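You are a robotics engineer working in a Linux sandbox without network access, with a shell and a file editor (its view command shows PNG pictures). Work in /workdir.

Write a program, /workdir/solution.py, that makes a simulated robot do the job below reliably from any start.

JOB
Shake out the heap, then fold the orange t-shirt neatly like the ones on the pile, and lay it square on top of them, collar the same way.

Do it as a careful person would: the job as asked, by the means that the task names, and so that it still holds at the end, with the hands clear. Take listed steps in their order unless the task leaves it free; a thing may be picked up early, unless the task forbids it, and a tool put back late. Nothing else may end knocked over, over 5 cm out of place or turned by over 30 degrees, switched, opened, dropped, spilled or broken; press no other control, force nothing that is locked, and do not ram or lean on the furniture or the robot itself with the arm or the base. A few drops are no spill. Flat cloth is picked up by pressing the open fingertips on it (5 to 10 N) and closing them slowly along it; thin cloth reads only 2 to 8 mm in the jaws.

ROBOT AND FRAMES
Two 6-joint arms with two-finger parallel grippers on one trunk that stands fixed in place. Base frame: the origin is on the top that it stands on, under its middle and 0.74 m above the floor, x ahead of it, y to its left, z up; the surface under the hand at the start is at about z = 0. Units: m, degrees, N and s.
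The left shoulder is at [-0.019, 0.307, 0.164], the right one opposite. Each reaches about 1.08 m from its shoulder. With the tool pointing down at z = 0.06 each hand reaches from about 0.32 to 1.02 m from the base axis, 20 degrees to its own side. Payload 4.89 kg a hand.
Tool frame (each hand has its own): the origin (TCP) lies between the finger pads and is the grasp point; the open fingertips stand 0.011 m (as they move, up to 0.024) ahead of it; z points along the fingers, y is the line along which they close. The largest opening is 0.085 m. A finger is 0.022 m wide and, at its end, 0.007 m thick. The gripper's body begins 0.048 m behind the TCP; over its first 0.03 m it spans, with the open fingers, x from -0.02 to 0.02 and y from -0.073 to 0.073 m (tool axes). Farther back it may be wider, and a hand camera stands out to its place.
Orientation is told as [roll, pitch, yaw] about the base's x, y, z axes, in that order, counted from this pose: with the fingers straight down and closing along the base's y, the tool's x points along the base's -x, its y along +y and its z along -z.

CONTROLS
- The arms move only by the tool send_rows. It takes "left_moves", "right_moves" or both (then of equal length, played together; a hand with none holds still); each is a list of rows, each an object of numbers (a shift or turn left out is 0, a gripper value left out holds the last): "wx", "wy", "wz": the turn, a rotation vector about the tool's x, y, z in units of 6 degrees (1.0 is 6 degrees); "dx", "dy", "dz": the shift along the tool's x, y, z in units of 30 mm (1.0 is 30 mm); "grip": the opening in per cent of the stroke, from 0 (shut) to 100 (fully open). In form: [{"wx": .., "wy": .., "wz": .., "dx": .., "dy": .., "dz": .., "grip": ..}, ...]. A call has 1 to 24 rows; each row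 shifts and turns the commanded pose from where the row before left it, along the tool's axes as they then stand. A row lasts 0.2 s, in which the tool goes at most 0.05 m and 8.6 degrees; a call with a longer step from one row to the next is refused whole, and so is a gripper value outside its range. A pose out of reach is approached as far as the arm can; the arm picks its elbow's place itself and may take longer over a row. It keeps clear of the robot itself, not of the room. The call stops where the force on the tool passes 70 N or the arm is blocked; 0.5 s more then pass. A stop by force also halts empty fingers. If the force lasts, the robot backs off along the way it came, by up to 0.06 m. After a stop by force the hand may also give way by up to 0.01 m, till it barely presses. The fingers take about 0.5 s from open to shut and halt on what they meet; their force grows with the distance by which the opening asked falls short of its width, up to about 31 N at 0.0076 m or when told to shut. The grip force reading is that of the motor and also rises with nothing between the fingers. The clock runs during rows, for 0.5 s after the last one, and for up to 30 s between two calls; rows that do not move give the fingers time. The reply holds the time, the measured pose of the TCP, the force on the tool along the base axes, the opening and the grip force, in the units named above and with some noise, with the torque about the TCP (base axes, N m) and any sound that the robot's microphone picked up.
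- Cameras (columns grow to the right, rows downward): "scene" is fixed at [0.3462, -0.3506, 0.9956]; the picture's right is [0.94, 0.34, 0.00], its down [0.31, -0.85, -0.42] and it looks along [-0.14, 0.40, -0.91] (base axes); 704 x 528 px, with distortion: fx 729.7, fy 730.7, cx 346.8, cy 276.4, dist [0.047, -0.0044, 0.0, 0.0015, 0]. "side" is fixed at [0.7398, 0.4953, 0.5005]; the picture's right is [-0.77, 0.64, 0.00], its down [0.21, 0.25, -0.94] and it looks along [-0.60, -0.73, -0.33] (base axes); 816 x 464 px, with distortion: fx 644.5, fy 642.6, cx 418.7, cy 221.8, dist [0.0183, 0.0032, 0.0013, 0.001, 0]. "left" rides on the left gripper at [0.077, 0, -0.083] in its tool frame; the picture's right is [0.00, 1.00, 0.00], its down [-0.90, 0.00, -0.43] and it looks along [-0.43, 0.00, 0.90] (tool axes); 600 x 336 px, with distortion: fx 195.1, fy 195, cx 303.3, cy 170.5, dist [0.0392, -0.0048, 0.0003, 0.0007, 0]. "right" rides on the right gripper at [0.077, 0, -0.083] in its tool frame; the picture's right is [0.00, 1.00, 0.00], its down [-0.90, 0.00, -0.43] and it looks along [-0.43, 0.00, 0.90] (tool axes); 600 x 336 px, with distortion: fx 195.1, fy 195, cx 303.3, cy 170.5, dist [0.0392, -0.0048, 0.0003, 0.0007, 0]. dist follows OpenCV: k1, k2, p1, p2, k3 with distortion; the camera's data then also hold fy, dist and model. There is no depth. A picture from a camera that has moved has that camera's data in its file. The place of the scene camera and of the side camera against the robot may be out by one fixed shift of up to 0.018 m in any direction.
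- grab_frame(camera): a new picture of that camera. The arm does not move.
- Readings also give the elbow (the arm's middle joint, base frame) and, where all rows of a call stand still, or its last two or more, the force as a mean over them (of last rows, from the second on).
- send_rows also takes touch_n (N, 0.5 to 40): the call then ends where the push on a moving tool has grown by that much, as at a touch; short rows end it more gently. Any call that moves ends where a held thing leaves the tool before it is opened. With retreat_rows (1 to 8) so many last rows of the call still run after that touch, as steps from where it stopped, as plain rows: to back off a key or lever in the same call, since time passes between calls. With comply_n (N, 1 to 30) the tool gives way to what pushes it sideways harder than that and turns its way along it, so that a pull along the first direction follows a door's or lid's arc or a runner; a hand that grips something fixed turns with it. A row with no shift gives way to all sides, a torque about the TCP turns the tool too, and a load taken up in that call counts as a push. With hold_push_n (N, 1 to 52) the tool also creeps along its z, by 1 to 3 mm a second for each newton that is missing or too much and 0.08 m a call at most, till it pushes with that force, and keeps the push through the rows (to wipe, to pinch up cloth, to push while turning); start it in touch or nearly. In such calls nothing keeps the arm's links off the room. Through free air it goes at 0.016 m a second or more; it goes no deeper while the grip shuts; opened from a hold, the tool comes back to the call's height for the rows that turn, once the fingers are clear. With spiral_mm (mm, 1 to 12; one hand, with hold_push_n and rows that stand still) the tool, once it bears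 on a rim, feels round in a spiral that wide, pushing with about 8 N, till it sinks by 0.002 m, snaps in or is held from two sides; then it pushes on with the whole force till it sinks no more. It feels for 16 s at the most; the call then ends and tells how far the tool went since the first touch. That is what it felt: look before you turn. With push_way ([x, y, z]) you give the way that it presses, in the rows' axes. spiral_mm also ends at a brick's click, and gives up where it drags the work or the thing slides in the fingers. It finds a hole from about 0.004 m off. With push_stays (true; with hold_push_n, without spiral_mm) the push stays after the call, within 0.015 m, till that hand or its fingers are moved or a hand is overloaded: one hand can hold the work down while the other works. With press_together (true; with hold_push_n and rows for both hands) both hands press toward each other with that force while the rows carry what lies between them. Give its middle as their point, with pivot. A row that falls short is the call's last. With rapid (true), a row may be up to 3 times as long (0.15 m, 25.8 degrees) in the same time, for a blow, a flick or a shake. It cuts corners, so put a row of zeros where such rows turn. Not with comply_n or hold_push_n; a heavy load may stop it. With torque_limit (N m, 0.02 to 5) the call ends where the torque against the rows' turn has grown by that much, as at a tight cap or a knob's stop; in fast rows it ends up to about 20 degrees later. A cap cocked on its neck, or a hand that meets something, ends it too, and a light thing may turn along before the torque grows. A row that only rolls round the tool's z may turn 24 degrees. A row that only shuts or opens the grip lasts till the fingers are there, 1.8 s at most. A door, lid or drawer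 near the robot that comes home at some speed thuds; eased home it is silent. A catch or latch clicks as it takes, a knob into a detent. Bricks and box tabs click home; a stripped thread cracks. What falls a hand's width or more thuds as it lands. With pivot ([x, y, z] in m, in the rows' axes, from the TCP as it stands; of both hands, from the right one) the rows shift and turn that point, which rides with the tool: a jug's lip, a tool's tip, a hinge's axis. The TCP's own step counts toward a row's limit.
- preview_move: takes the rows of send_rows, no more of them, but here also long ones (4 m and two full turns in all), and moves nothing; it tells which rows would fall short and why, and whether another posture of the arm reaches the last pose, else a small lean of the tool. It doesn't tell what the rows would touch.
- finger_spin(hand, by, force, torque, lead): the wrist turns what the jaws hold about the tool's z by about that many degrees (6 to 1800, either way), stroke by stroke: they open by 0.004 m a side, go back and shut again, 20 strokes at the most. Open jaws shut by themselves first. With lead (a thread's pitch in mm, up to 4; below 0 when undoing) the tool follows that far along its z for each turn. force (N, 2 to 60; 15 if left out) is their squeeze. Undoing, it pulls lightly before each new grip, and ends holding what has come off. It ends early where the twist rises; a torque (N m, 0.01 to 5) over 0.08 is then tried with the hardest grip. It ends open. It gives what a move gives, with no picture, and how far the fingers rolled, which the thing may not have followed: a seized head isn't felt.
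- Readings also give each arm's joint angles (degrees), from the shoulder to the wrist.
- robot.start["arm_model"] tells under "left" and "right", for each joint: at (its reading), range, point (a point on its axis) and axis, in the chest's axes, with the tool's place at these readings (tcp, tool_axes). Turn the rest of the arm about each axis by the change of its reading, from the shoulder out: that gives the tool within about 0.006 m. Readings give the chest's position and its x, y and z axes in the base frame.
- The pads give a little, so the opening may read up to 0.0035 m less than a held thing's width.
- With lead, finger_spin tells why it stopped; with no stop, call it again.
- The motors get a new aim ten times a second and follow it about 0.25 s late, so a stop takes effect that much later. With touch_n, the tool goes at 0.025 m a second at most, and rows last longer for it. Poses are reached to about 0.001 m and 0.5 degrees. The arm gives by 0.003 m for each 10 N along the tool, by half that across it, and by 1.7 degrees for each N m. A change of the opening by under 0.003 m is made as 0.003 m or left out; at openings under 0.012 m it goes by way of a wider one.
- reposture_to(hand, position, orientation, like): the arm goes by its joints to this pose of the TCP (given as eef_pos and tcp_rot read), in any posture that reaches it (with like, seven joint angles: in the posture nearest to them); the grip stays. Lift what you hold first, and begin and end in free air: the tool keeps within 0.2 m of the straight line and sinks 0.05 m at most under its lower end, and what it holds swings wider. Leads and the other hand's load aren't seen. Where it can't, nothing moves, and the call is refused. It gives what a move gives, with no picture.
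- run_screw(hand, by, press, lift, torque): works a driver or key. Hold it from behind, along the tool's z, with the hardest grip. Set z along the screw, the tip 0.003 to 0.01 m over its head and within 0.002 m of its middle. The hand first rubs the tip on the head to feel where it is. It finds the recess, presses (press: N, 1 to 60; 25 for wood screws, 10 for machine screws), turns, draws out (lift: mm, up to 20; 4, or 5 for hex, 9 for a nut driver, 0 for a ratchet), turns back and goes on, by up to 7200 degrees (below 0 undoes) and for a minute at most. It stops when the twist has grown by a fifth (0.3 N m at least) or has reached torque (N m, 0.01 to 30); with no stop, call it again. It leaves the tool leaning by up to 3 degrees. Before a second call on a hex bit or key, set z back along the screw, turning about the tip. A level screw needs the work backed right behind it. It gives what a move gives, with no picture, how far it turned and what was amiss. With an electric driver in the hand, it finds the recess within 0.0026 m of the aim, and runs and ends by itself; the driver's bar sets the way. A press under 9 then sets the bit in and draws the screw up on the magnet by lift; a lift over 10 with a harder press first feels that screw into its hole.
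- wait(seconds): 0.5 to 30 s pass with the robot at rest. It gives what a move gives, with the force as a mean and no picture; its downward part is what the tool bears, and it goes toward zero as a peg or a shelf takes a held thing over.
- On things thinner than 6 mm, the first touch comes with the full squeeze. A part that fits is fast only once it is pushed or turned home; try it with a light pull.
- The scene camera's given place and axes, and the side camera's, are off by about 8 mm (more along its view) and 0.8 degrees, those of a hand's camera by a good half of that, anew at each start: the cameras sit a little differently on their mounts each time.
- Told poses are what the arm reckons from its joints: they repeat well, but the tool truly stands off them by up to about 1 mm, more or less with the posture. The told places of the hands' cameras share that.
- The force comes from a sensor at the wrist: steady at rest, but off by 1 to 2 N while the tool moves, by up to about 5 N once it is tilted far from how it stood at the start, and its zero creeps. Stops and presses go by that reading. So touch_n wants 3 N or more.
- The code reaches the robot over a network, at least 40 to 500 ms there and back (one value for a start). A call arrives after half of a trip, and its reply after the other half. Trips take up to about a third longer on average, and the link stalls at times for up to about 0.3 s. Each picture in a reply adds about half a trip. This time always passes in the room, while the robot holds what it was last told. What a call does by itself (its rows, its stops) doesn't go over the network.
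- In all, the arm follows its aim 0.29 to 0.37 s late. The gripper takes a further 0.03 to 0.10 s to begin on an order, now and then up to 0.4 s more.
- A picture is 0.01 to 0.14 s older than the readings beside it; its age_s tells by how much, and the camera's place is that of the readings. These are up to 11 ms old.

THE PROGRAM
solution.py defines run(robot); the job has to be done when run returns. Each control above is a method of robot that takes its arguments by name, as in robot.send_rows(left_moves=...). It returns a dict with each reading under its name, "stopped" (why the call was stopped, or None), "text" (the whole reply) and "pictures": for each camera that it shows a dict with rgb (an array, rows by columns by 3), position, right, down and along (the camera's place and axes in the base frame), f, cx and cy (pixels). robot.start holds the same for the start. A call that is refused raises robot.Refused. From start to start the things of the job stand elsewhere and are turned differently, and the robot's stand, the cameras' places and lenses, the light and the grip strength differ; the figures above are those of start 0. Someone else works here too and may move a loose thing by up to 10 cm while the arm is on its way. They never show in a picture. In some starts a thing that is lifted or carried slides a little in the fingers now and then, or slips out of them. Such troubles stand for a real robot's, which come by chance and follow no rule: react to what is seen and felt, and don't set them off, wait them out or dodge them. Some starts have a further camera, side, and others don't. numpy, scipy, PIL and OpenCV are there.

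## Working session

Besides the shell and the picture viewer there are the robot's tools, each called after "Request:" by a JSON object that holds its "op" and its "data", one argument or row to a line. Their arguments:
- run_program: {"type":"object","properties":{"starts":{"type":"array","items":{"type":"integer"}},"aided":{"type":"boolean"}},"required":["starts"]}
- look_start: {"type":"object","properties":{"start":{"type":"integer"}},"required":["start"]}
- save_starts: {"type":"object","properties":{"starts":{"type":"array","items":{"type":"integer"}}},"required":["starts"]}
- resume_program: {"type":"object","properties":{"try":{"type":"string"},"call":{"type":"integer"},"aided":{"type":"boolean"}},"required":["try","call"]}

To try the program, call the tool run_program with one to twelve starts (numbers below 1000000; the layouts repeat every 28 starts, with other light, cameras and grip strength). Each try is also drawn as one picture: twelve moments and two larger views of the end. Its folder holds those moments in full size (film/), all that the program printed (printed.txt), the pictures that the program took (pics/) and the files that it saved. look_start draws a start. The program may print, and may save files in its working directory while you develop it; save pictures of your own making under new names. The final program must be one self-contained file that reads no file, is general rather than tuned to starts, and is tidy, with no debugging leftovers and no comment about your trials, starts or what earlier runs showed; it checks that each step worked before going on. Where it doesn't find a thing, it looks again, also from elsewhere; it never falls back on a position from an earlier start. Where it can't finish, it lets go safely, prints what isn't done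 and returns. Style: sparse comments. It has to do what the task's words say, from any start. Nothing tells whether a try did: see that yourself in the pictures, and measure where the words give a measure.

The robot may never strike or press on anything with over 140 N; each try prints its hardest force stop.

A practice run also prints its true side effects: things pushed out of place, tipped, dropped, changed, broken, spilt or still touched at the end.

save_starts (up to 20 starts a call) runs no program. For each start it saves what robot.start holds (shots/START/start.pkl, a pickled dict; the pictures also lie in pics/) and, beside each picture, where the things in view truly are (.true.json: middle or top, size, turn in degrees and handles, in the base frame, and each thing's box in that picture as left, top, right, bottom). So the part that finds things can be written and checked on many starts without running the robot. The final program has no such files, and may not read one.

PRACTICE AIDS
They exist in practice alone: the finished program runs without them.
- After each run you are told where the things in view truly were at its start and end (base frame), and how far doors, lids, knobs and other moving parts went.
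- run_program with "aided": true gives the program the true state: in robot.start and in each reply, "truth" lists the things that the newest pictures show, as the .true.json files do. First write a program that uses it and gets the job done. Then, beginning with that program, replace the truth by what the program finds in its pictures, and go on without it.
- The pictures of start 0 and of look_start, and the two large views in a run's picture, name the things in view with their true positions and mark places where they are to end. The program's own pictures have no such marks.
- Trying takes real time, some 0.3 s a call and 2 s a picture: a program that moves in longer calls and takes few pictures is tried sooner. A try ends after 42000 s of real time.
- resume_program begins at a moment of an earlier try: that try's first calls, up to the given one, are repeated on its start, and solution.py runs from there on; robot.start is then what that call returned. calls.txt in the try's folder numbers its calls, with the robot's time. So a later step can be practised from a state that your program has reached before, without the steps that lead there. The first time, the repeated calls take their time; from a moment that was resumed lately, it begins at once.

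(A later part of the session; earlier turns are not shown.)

Request:
{"op": "run_program", "data": {
  "starts": [2028,2029,2030,2031,2032,2033,2034,2035,2036,2037,2038,2039]
}}

```text
start 2028: the program ran to its end; ended at 192 s after 70 calls; force stops 0; side effects: none; picture: runs/018_start2028/film.png
truly, at the start (base frame, m): orange t-shirt middle [0.22, -0.123, 0.044], its own corners (two of the hem, then the upper outer ends) [[0.28, -0.051, 0.004], [0.225, -0.144, 0.002], [0.188, 0.022, 0.012], [0.311, -0.116, 0.001]], the middle of its top edge [0.12, -0.178, 0.005], 12% lying open; folded orange t-shirt middle [0.548, -0.371, 0.029], turned -23.0 degrees; folded orange t-shirt middle [0.548, -0.373, 0.009], turned -25.0 degrees
truly, at the end (base frame, m): orange t-shirt middle [0.541, -0.392, 0.052], its own corners (two of the hem, then the upper outer ends) [[0.563, -0.234, 0.042], [0.602, -0.283, 0.041], [0.509, -0.342, 0.04], [0.603, -0.361, 0.049]], the middle of its top edge [0.617, -0.232, 0.042], 28% lying open; folded orange t-shirt middle [0.548, -0.371, 0.029], turned -23.0 degrees; folded orange t-shirt middle [0.548, -0.373, 0.009], turned -25.0 degrees

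start 2029: the program ran to its end; ended at 189 s after 70 calls; force stops 0; side effects: none; picture: runs/018_start2029/film.png
truly, at the start (base frame, m): orange t-shirt middle [0.22, -0.123, 0.044], its own corners (two of the hem, then the upper outer ends) [[0.28, -0.051, 0.004], [0.225, -0.144, 0.002], [0.188, 0.022, 0.012], [0.311, -0.116, 0.001]], the middle of its top edge [0.12, -0.178, 0.005], 12% lying open; folded orange t-shirt middle [0.559, -0.296, 0.029], turned -36.0 degrees; folded orange t-shirt middle [0.552, -0.285, 0.009], turned -39.0 degrees
truly, at the end (base frame, m): orange t-shirt middle [0.545, -0.318, 0.051], its own corners (two of the hem, then the upper outer ends) [[0.61, -0.187, 0.042], [0.649, -0.244, 0.041], [0.54, -0.271, 0.046], [0.609, -0.263, 0.046]], the middle of its top edge [0.649, -0.17, 0.041], 30% lying open; folded orange t-shirt middle [0.559, -0.296, 0.029], turned -36.0 degrees; folded orange t-shirt middle [0.552, -0.285, 0.009], turned -39.0 degrees

start 2030: the program ran to its end; ended at 201 s after 72 calls; force stops 0; side effects: none; picture: runs/018_start2030/film.png
truly, at the start (base frame, m): orange t-shirt middle [0.22, -0.123, 0.044], its own corners (two of the hem, then the upper outer ends) [[0.28, -0.051, 0.004], [0.225, -0.144, 0.002], [0.188, 0.022, 0.012], [0.311, -0.116, 0.001]], the middle of its top edge [0.12, -0.178, 0.005], 12% lying open; folded orange t-shirt middle [0.576, -0.345, 0.029], turned -35.0 degrees; folded orange t-shirt middle [0.569, -0.335, 0.009], turned -38.0 degrees
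truly, at the end (base frame, m): orange t-shirt middle [0.558, -0.363, 0.052], its own corners (two of the hem, then the upper outer ends) [[0.612, -0.237, 0.047], [0.648, -0.287, 0.04], [0.562, -0.329, 0.046], [0.505, -0.242, 0.046]], the middle of its top edge [0.671, -0.22, 0.041], 31% lying open; folded orange t-shirt middle [0.576, -0.345, 0.029], turned -35.0 degrees; folded orange t-shirt middle [0.569, -0.335, 0.009], turned -38.0 degrees

start 2031: the program ran to its end; ended at 228 s after 81 calls; force stops 0; side effects: none; picture: runs/018_start2031/film.png
truly, at the start (base frame, m): orange t-shirt middle [0.22, -0.052, 0.044], its own corners (two of the hem, then the upper outer ends) [[0.28, 0.02, 0.004], [0.225, -0.073, 0.002], [0.188, 0.093, 0.012], [0.311, -0.046, 0.001]], the middle of its top edge [0.12, -0.108, 0.005], 12% lying open; folded orange t-shirt middle [0.573, -0.236, 0.029], turned -52.0 degrees; folded orange t-shirt middle [0.576, -0.233, 0.009], turned -55.0 degrees
truly, at the end (base frame, m): orange t-shirt middle [0.545, -0.252, 0.051], its own corners (two of the hem, then the upper outer ends) [[0.654, -0.146, 0.041], [0.664, -0.204, 0.041], [0.536, -0.209, 0.04], [0.604, -0.231, 0.053]], the middle of its top edge [0.696, -0.157, 0.042], 29% lying open; folded orange t-shirt middle [0.573, -0.236, 0.029], turned -52.0 degrees; folded orange t-shirt middle [0.576, -0.233, 0.009], turned -55.0 degrees

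start 2032: the program ran to its end; ended at 432 s after 155 calls; force stops 0; side effects: none; picture: runs/018_start2032/film.png
truly, at the start (base frame, m): orange t-shirt middle [0.22, -0.123, 0.044], its own corners (two of the hem, then the upper outer ends) [[0.28, -0.051, 0.004], [0.225, -0.144, 0.002], [0.188, 0.022, 0.012], [0.311, -0.116, 0.001]], the middle of its top edge [0.12, -0.178, 0.005], 12% lying open; folded orange t-shirt middle [0.607, -0.373, 0.029], turned -34.0 degrees; folded orange t-shirt middle [0.601, -0.364, 0.009], turned -36.0 degrees
truly, at the end (base frame, m): orange t-shirt middle [0.59, -0.395, 0.051], its own corners (two of the hem, then the upper outer ends) [[0.633, -0.247, 0.05], [0.689, -0.32, 0.041], [0.581, -0.351, 0.046], [0.659, -0.364, 0.048]], the middle of its top edge [0.676, -0.238, 0.041], 29% lying open; folded orange t-shirt middle [0.607, -0.373, 0.029], turned -34.0 degrees; folded orange t-shirt middle [0.601, -0.364, 0.009], turned -36.0 degrees
Starting over: the shirt did not open out
Starting over: the shirt did not open out
Starting over: the shirt did not open out

start 2033: the program ran to its end; ended at 465 s after 164 calls; force stops 0; side effects: none; picture: runs/018_start2033/film.png
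truly, at the start (base frame, m): orange t-shirt middle [0.22, -0.123, 0.044], its own corners (two of the hem, then the upper outer ends) [[0.28, -0.051, 0.004], [0.225, -0.144, 0.002], [0.188, 0.022, 0.012], [0.311, -0.116, 0.001]], the middle of its top edge [0.12, -0.178, 0.005], 12% lying open; folded orange t-shirt middle [0.555, -0.355, 0.029], turned -26.0 degrees; folded orange t-shirt middle [0.553, -0.354, 0.009], turned -28.0 degrees
truly, at the end (base frame, m): orange t-shirt middle [0.545, -0.375, 0.052], its own corners (two of the hem, then the upper outer ends) [[0.58, -0.253, 0.043], [0.636, -0.293, 0.051], [0.526, -0.325, 0.04], [0.616, -0.343, 0.054]], the middle of its top edge [0.628, -0.207, 0.041], 29% lying open; folded orange t-shirt middle [0.555, -0.355, 0.029], turned -26.0 degrees; folded orange t-shirt middle [0.553, -0.354, 0.009], turned -28.0 degrees
Starting over: the shirt did not open out
Starting over: the shirt did not open out
Starting over: the shirt did not open out
Starting over: the shirt did not open out

start 2034: the program ran to its end; ended at 219 s after 72 calls; force stops 0; side effects: none; picture: runs/018_start2034/film.png
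truly, at the start (base frame, m): orange t-shirt middle [0.22, -0.123, 0.044], its own corners (two of the hem, then the upper outer ends) [[0.28, -0.051, 0.004], [0.225, -0.144, 0.002], [0.188, 0.022, 0.012], [0.311, -0.116, 0.001]], the middle of its top edge [0.12, -0.178, 0.005], 12% lying open; folded orange t-shirt middle [0.587, -0.366, 0.029], turned -24.0 degrees; folded orange t-shirt middle [0.587, -0.367, 0.009], turned -26.0 degrees
truly, at the end (base frame, m): orange t-shirt middle [0.578, -0.386, 0.051], its own corners (two of the hem, then the upper outer ends) [[0.602, -0.231, 0.042], [0.656, -0.282, 0.041], [0.56, -0.33, 0.04], [0.631, -0.37, 0.053]], the middle of its top edge [0.648, -0.219, 0.042], 29% lying open; folded orange t-shirt middle [0.587, -0.366, 0.029], turned -24.0 degrees; folded orange t-shirt middle [0.587, -0.367, 0.009], turned -26.0 degrees

start 2035: the program ran to its end; ended at 202 s after 70 calls; force stops 0; side effects: none; picture: runs/018_start2035/film.png
truly, at the start (base frame, m): orange t-shirt middle [0.22, -0.123, 0.044], its own corners (two of the hem, then the upper outer ends) [[0.28, -0.051, 0.004], [0.225, -0.144, 0.002], [0.188, 0.022, 0.012], [0.311, -0.116, 0.001]], the middle of its top edge [0.12, -0.178, 0.005], 12% lying open; folded orange t-shirt middle [0.571, -0.303, 0.029], turned -42.0 degrees; folded orange t-shirt middle [0.569, -0.296, 0.009], turned -45.0 degrees
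truly, at the end (base frame, m): orange t-shirt middle [0.55, -0.325, 0.051], its own corners (two of the hem, then the upper outer ends) [[0.626, -0.187, 0.042], [0.657, -0.256, 0.041], [0.546, -0.291, 0.046], [0.624, -0.321, 0.049]], the middle of its top edge [0.666, -0.191, 0.042], 29% lying open; folded orange t-shirt middle [0.571, -0.303, 0.029], turned -42.0 degrees; folded orange t-shirt middle [0.569, -0.296, 0.009], turned -45.0 degrees

start 2036: the program ran to its end; ended at 198 s after 70 calls; force stops 0; side effects: none; picture: runs/018_start2036/film.png
truly, at the start (base frame, m): orange t-shirt middle [0.22, -0.123, 0.044], its own corners (two of the hem, then the upper outer ends) [[0.28, -0.051, 0.004], [0.225, -0.144, 0.002], [0.188, 0.022, 0.012], [0.311, -0.116, 0.001]], the middle of its top edge [0.12, -0.178, 0.005], 12% lying open; folded orange t-shirt middle [0.58, -0.344, 0.029], turned -32.0 degrees; folded orange t-shirt middle [0.574, -0.336, 0.009], turned -35.0 degrees
truly, at the end (base frame, m): orange t-shirt middle [0.563, -0.369, 0.051], its own corners (two of the hem, then the upper outer ends) [[0.606, -0.213, 0.041], [0.664, -0.292, 0.041], [0.562, -0.311, 0.04], [0.62, -0.358, 0.057]], the middle of its top edge [0.66, -0.216, 0.041], 30% lying open; folded orange t-shirt middle [0.58, -0.344, 0.029], turned -32.0 degrees; folded orange t-shirt middle [0.574, -0.336, 0.009], turned -35.0 degrees

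start 2037: the program ran to its end; ended at 193 s after 70 calls; force stops 0; side effects: none; picture: runs/018_start2037/film.png
truly, at the start (base frame, m): orange t-shirt middle [0.22, -0.123, 0.044], its own corners (two of the hem, then the upper outer ends) [[0.28, -0.051, 0.004], [0.225, -0.144, 0.002], [0.188, 0.022, 0.012], [0.311, -0.116, 0.001]], the middle of its top edge [0.12, -0.178, 0.005], 12% lying open; folded orange t-shirt middle [0.559, -0.315, 0.029], turned -34.0 degrees; folded orange t-shirt middle [0.552, -0.306, 0.009], turned -37.0 degrees
truly, at the end (base frame, m): orange t-shirt middle [0.54, -0.339, 0.051], its own corners (two of the hem, then the upper outer ends) [[0.599, -0.188, 0.042], [0.628, -0.249, 0.041], [0.538, -0.302, 0.04], [0.608, -0.315, 0.056]], the middle of its top edge [0.642, -0.189, 0.041], 28% lying open; folded orange t-shirt middle [0.559, -0.315, 0.029], turned -34.0 degrees; folded orange t-shirt middle [0.552, -0.306, 0.009], turned -37.0 degrees

start 2038: the program ran to its end; ended at 196 s after 71 calls; force stops 0; side effects: none; picture: runs/018_start2038/film.png
truly, at the start (base frame, m): orange t-shirt middle [0.22, -0.123, 0.044], its own corners (two of the hem, then the upper outer ends) [[0.28, -0.051, 0.004], [0.225, -0.144, 0.002], [0.188, 0.022, 0.012], [0.311, -0.116, 0.001]], the middle of its top edge [0.12, -0.178, 0.005], 12% lying open; folded orange t-shirt middle [0.575, -0.382, 0.029], turned -51.0 degrees; folded orange t-shirt middle [0.579, -0.379, 0.009], turned -54.0 degrees
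truly, at the end (base frame, m): orange t-shirt middle [0.554, -0.399, 0.051], its own corners (two of the hem, then the upper outer ends) [[0.649, -0.271, 0.051], [0.673, -0.338, 0.041], [0.581, -0.345, 0.04], [0.604, -0.42, 0.05]], the middle of its top edge [0.692, -0.285, 0.042], 29% lying open; folded orange t-shirt middle [0.575, -0.382, 0.029], turned -51.0 degrees; folded orange t-shirt middle [0.579, -0.379, 0.009], turned -54.0 degrees

start 2039: the program ran to its end; ended at 195 s after 70 calls; force stops 0; side effects: none; picture: runs/018_start2039/film.png
truly, at the start (base frame, m): orange t-shirt middle [0.22, -0.123, 0.044], its own corners (two of the hem, then the upper outer ends) [[0.28, -0.051, 0.004], [0.225, -0.144, 0.002], [0.188, 0.022, 0.012], [0.311, -0.116, 0.001]], the middle of its top edge [0.12, -0.178, 0.005], 12% lying open; folded orange t-shirt middle [0.574, -0.291, 0.029], turned -50.0 degrees; folded orange t-shirt middle [0.579, -0.289, 0.009], turned -52.0 degrees
truly, at the end (base frame, m): orange t-shirt middle [0.559, -0.309, 0.051], its own corners (two of the hem, then the upper outer ends) [[0.645, -0.184, 0.05], [0.66, -0.246, 0.04], [0.57, -0.266, 0.04], [0.632, -0.308, 0.049]], the middle of its top edge [0.708, -0.193, 0.041], 30% lying open; folded orange t-shirt middle [0.574, -0.291, 0.029], turned -50.0 degrees; folded orange t-shirt middle [0.579, -0.289, 0.009], turned -52.0 degrees
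```

```bash
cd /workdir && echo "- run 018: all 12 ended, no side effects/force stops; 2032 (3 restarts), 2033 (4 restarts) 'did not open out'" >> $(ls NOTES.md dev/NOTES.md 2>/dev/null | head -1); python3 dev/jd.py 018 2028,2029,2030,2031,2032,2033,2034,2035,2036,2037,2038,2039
```

```text
2028 bare pile 0.347 x 0.271 | outline a -0.183..0.161 b -0.152..0.146 | print shift -0.008 0.001 turn -1.6
2029 bare pile 0.351 x 0.273 | outline a -0.212..0.153 b -0.145..0.149 | print shift -0.011 0.005 turn -0.1
2030 bare pile 0.349 x 0.272 | outline a -0.192..0.168 b -0.163..0.148 | print shift 0.002 -0.015 turn -1.4
2031 bare pile 0.346 x 0.269 | outline a -0.201..0.159 b -0.136..0.153 | print shift -0.009 -0.000 turn -0.9
2032 bare pile 0.348 x 0.272 | outline a -0.190..0.165 b -0.139..0.155 | print shift 0.007 0.009 turn 0.4
2033 bare pile 0.349 x 0.271 | outline a -0.188..0.169 b -0.149..0.140 | print shift 0.004 -0.001 turn -0.4
2034 bare pile 0.351 x 0.274 | outline a -0.187..0.167 b -0.144..0.145 | print shift 0.003 0.001 turn 0.1
2035 bare pile 0.352 x 0.275 | outline a -0.199..0.169 b -0.145..0.154 | print shift 0.001 0.008 turn -2.0
2036 bare pile 0.349 x 0.272 | outline a -0.204..0.164 b -0.151..0.149 | print shift -0.004 -0.003 turn -0.5
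2037 bare pile 0.347 x 0.270 | outline a -0.196..0.159 b -0.136..0.143 | print shift -0.006 0.002 turn -1.5
2038 bare pile 0.347 x 0.270 | outline a -0.205..0.154 b -0.149..0.151 | print shift -0.008 0.002 turn 0.5
2039 bare pile 0.347 x 0.271 | outline a -0.203..0.165 b -0.147..0.139 | print shift -0.002 -0.003 turn -2.1
```

View /workdir/v/fin.jpg

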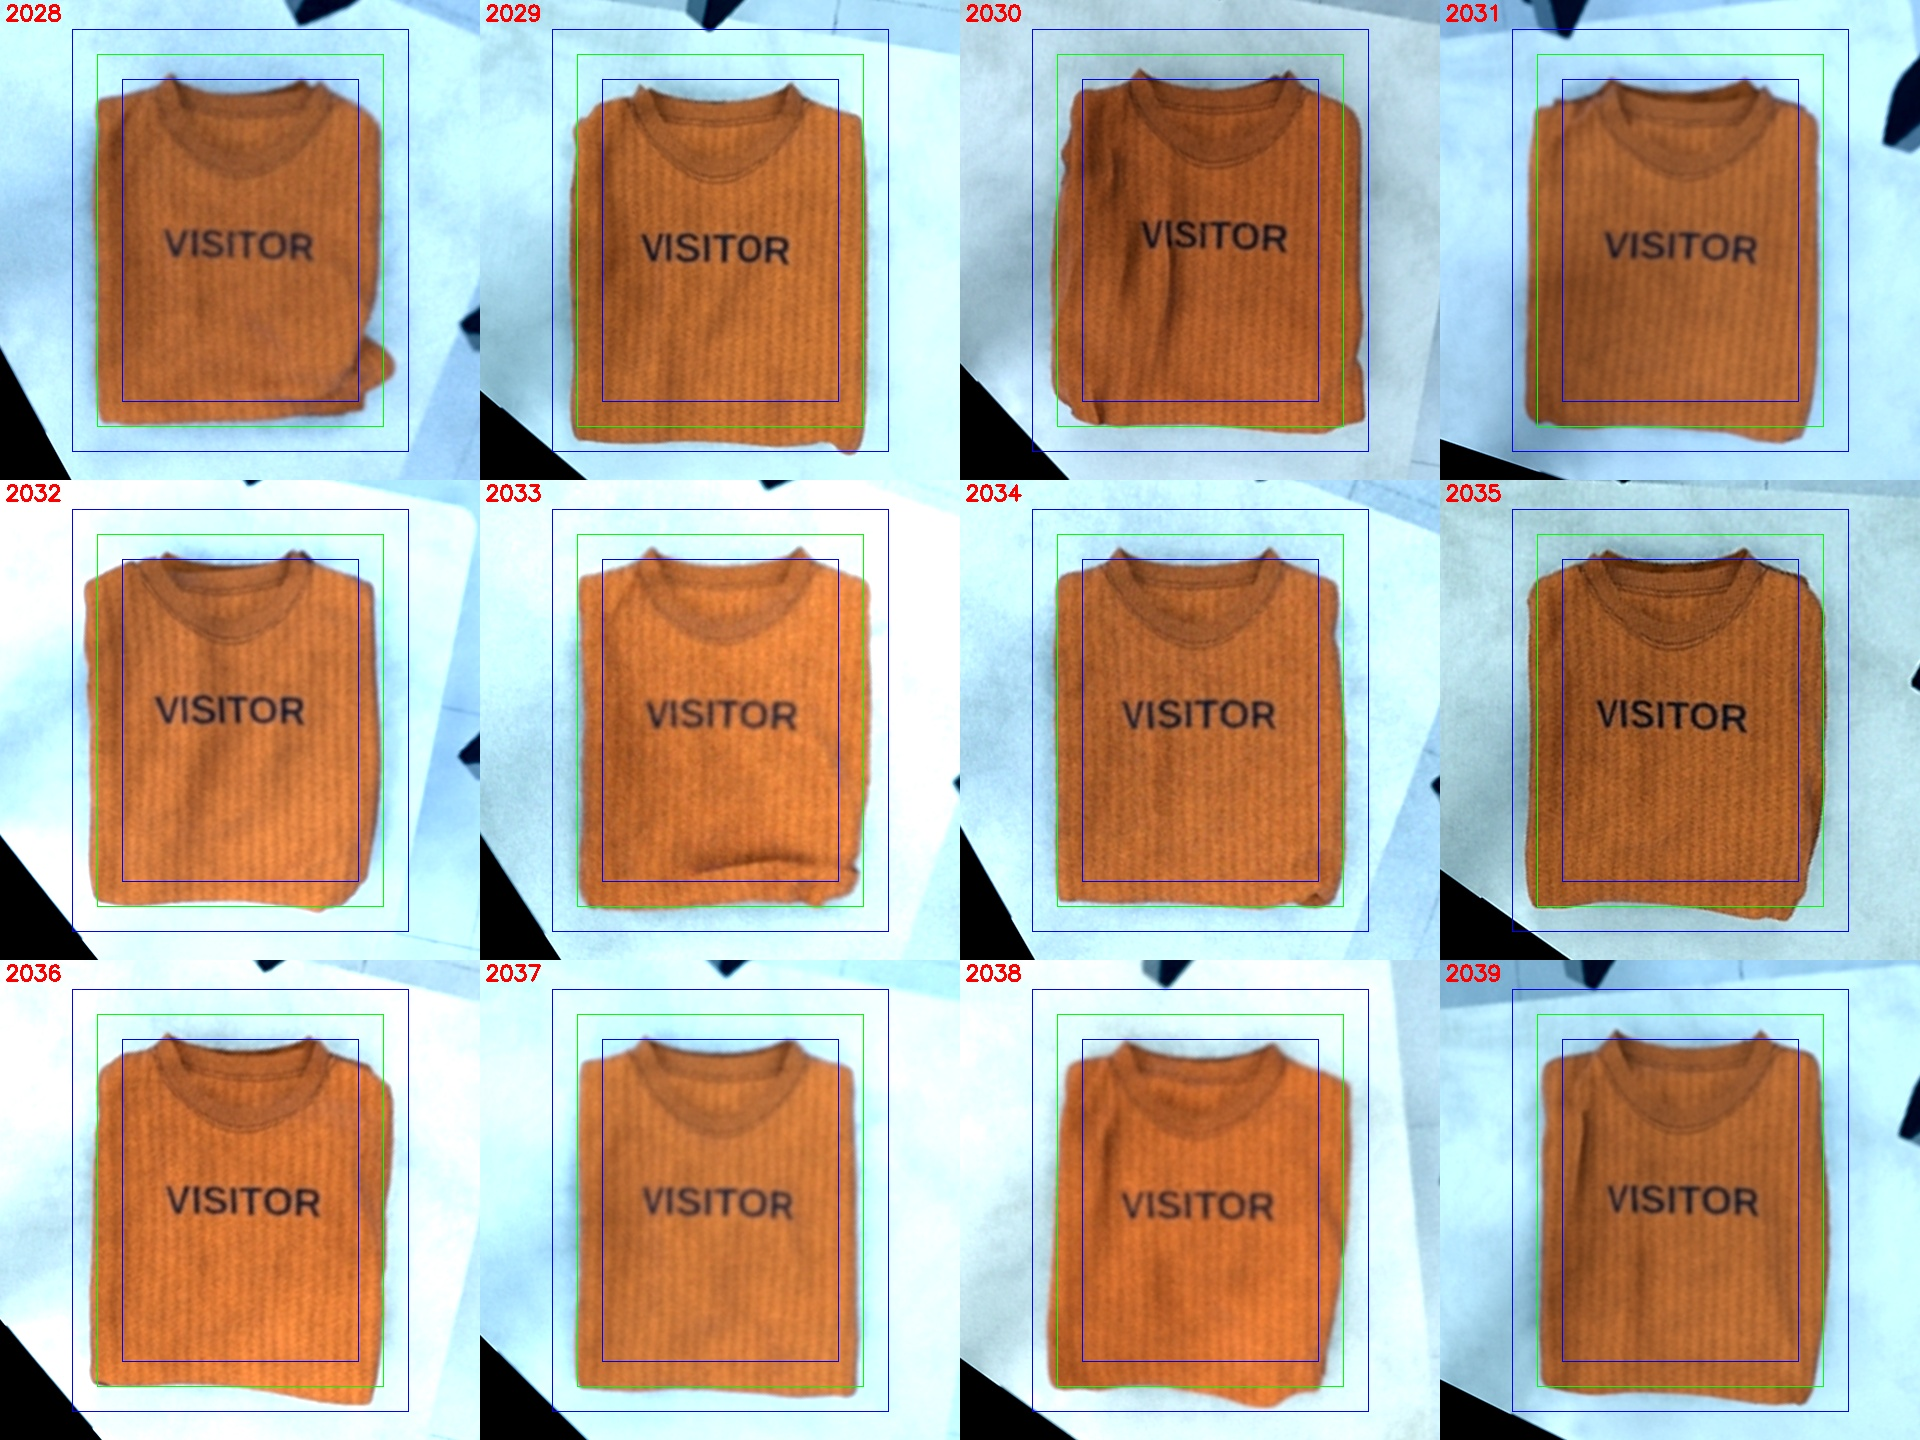

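```bash
cd /workdir && cat dev/hf.py; python3 dev/hf.py 018 2028,2030,2033,2034,2029,2036,2037,2038; ls runs/018_start2028/film runs/018_start2028/pics | head -80
```

```text
import sys
from t8 import *
# hf.py run starts : flat lay and half fold of unaided tries (pictures 4 and 2 before the last of the near hand)
run=sys.argv[1]; ims=[[],[]]
for s in sys.argv[2].split(','):
    d=f'runs/{run}_start{s}'; L=int(s)%28; cam='left' if L==4 else 'right'; sd=-1 if L==4 else 1
    ps=[loadpic(f) for f in sorted(glob.glob(d+f'/pics/*_{cam}.png'))]
    for k,p in enumerate((ps[-4],ps[-2])):
        f=Frame(Frame((0,0),45*sd)(.25,-.2*sd),45*sd) if k==0 else Frame(at(p['position']),110 if sd>0 else 135)
        r=.0015; a,b=np.meshgrid(np.arange(200,-200,-1)*r,np.arange(240,-240,-1)*r,indexing='ij')
        u,v=project(p,f(a,b,.005)); im=cv2.remap(p['rgb'],u.astype('f4'),v.astype('f4'),cv2.INTER_CUBIC)
        g=im.astype(float); m=g[170:230,200:280].mean((0,1)); im=np.clip((g-m)*1.7+m*1.05,0,255).astype(np.uint8)
        cv2.putText(im,s,(6,20),0,.6,(255,0,0),2); ims[k].append(im)
save('v/a.jpg',tile(ims[0]+ims[1],len(ims[0])))
runs/018_start2028/film:
00_0s.png
01_11s.png
02_39s.png
03_52s.png
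04_63s.png
05_77s.png
06_97s.png
07_112s.png
08_128s.png
09_147s.png
10_181s.png
11_192s.png

runs/018_start2028/pics:
000_left.json
000_left.png
000_right.json
000_right.png
000_scene.json
000_scene.png
000_side.json
000_side.png
002_left.json
002_left.png
003_right.json
003_right.png
006_right.json
006_right.png
008_right.json
008_right.png
011_right.json
011_right.png
016_right.json
016_right.png
019_left.json
019_left.png
029_right.json
029_right.png
040_left.json
040_left.png
041_right.json
041_right.png
046_left.json
046_left.png
063_right.json
063_right.png
074_right.json
074_right.png
077_right.json
077_right.png
094_right.json
094_right.png
```

View /workdir/v/a.jpg

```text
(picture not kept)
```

```bash
cd /workdir && ls runs/018_start2028 runs/018_start2033/film runs/018_start2034/film; python3 - <<'EOF'
import cv2,glob,numpy as np
rows=[]
for s in (2028,2033,2034,2030):
    fs=sorted(glob.glob(f'runs/018_start{s}/film/*.png'))[-2:]
    ims=[cv2.imread(f) for f in fs]; print([i.shape for i in ims])
    rows.append(np.hstack(ims))
im=np.vstack([np.hstack(rows[:2]),np.hstack(rows[2:])]); cv2.imwrite('v/a.jpg',im); print(im.shape)
EOF
tail -22 runs/018_start2028/calls.txt | cut -c1-170
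```

```text
runs/018_start2028:
calls.txt
film
film.png
pics
printed.txt
solution.py

runs/018_start2033/film:
00_0s.png
01_18s.png
02_52s.png
03_73s.png
04_111s.png
05_144s.png
06_176s.png
07_221s.png
08_279s.png
09_331s.png
10_413s.png
11_465s.png

runs/018_start2034/film:
00_0s.png
01_15s.png
02_38s.png
03_53s.png
04_65s.png
05_84s.png
06_99s.png
07_126s.png
08_145s.png
09_165s.png
10_200s.png
11_219s.png
[(400, 640, 3), (400, 640, 3)]
[(400, 640, 3), (400, 640, 3)]
[(400, 640, 3), (400, 640, 3)]
[(400, 640, 3), (400, 640, 3)]
(800, 2560, 3)
49 124.9 s send_rows
50 127.8 s send_rows
51 131.9 s send_rows
52 135.7 s send_rows
53 137.6 s send_rows
54 142.0 s send_rows
55 142.1 s grab_frame
56 146.8 s send_rows
57 146.9 s grab_frame
58 151.0 s send_rows
59 158.9 s send_rows
60 162.9 s send_rows
61 166.0 s send_rows
62 170.0 s send_rows
63 174.7 s send_rows
64 176.6 s send_rows
65 181.2 s send_rows
66 184.1 s send_rows
67 186.8 s send_rows
68 189.5 s send_rows
69 192.0 s send_rows
70 192.1 s grab_frame
```

View /workdir/runs/018_start2028/film.png

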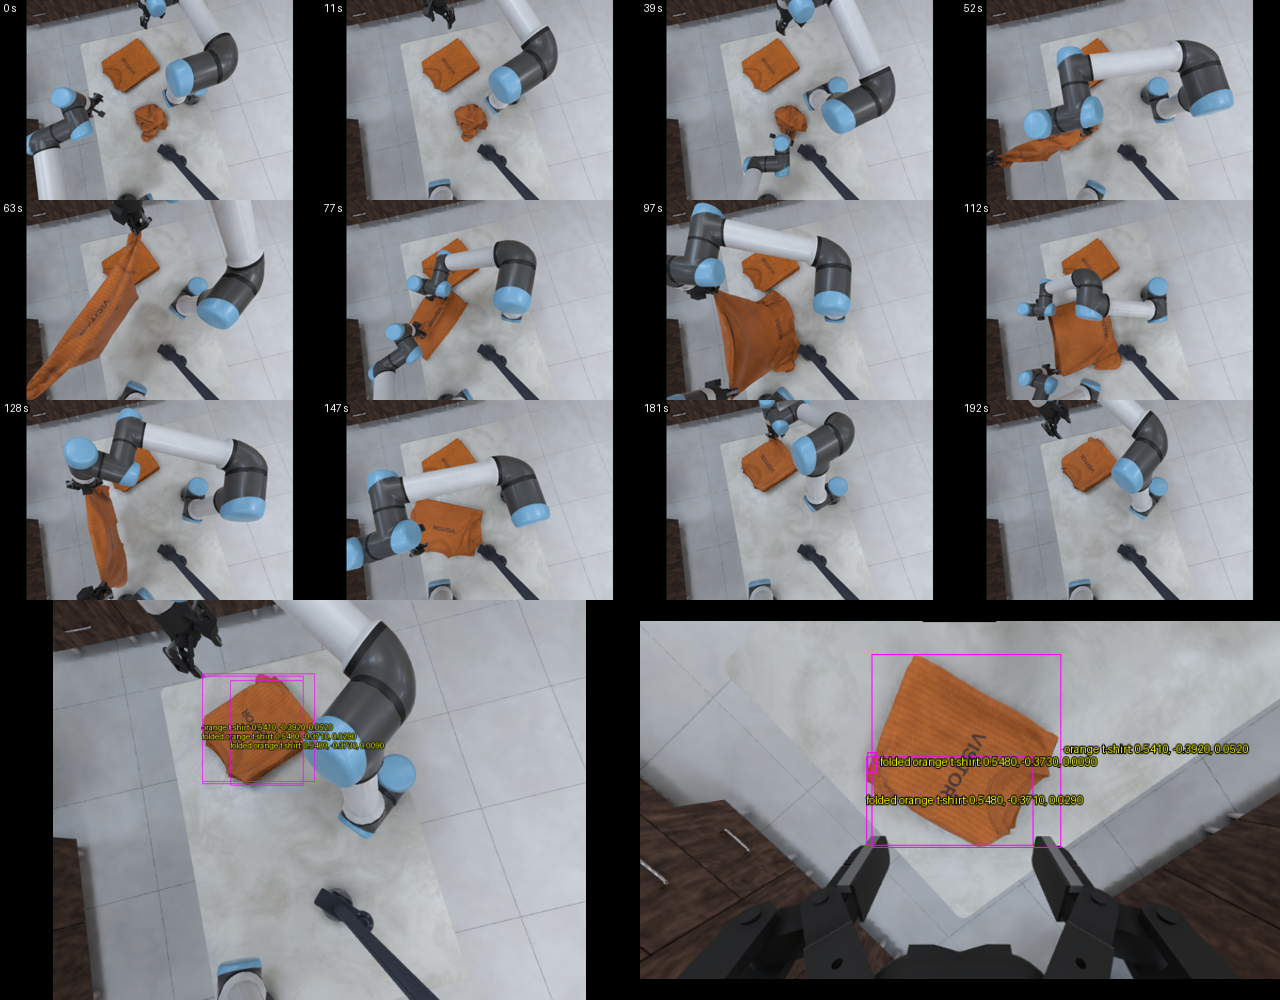

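```bash
cd /workdir && python3 - <<'EOF'
import cv2,glob,numpy as np
rows=[]
for s in (2028,2034,2033):
    fs=sorted(glob.glob(f'runs/018_start{s}/film/*.png'))[-2:]
    ims=[cv2.resize(cv2.imread(f)[40:240,170:410],None,fx=3,fy=3,interpolation=cv2.INTER_CUBIC) for f in fs]
    rows.append(np.vstack(ims))
im=np.hstack(rows); cv2.imwrite('v/a.jpg',im); print(im.shape)
EOF
tail -12 runs/018_start2034/calls.txt
```

```text
(1200, 2160, 3)
61 182.7 s send_rows
62 187.2 s send_rows
63 190.7 s send_rows
64 195.0 s send_rows
65 200.2 s send_rows
66 201.9 s send_rows
67 206.6 s send_rows
68 209.5 s send_rows
69 212.5 s send_rows
70 215.4 s send_rows
71 218.2 s send_rows
72 218.6 s grab_frame
```

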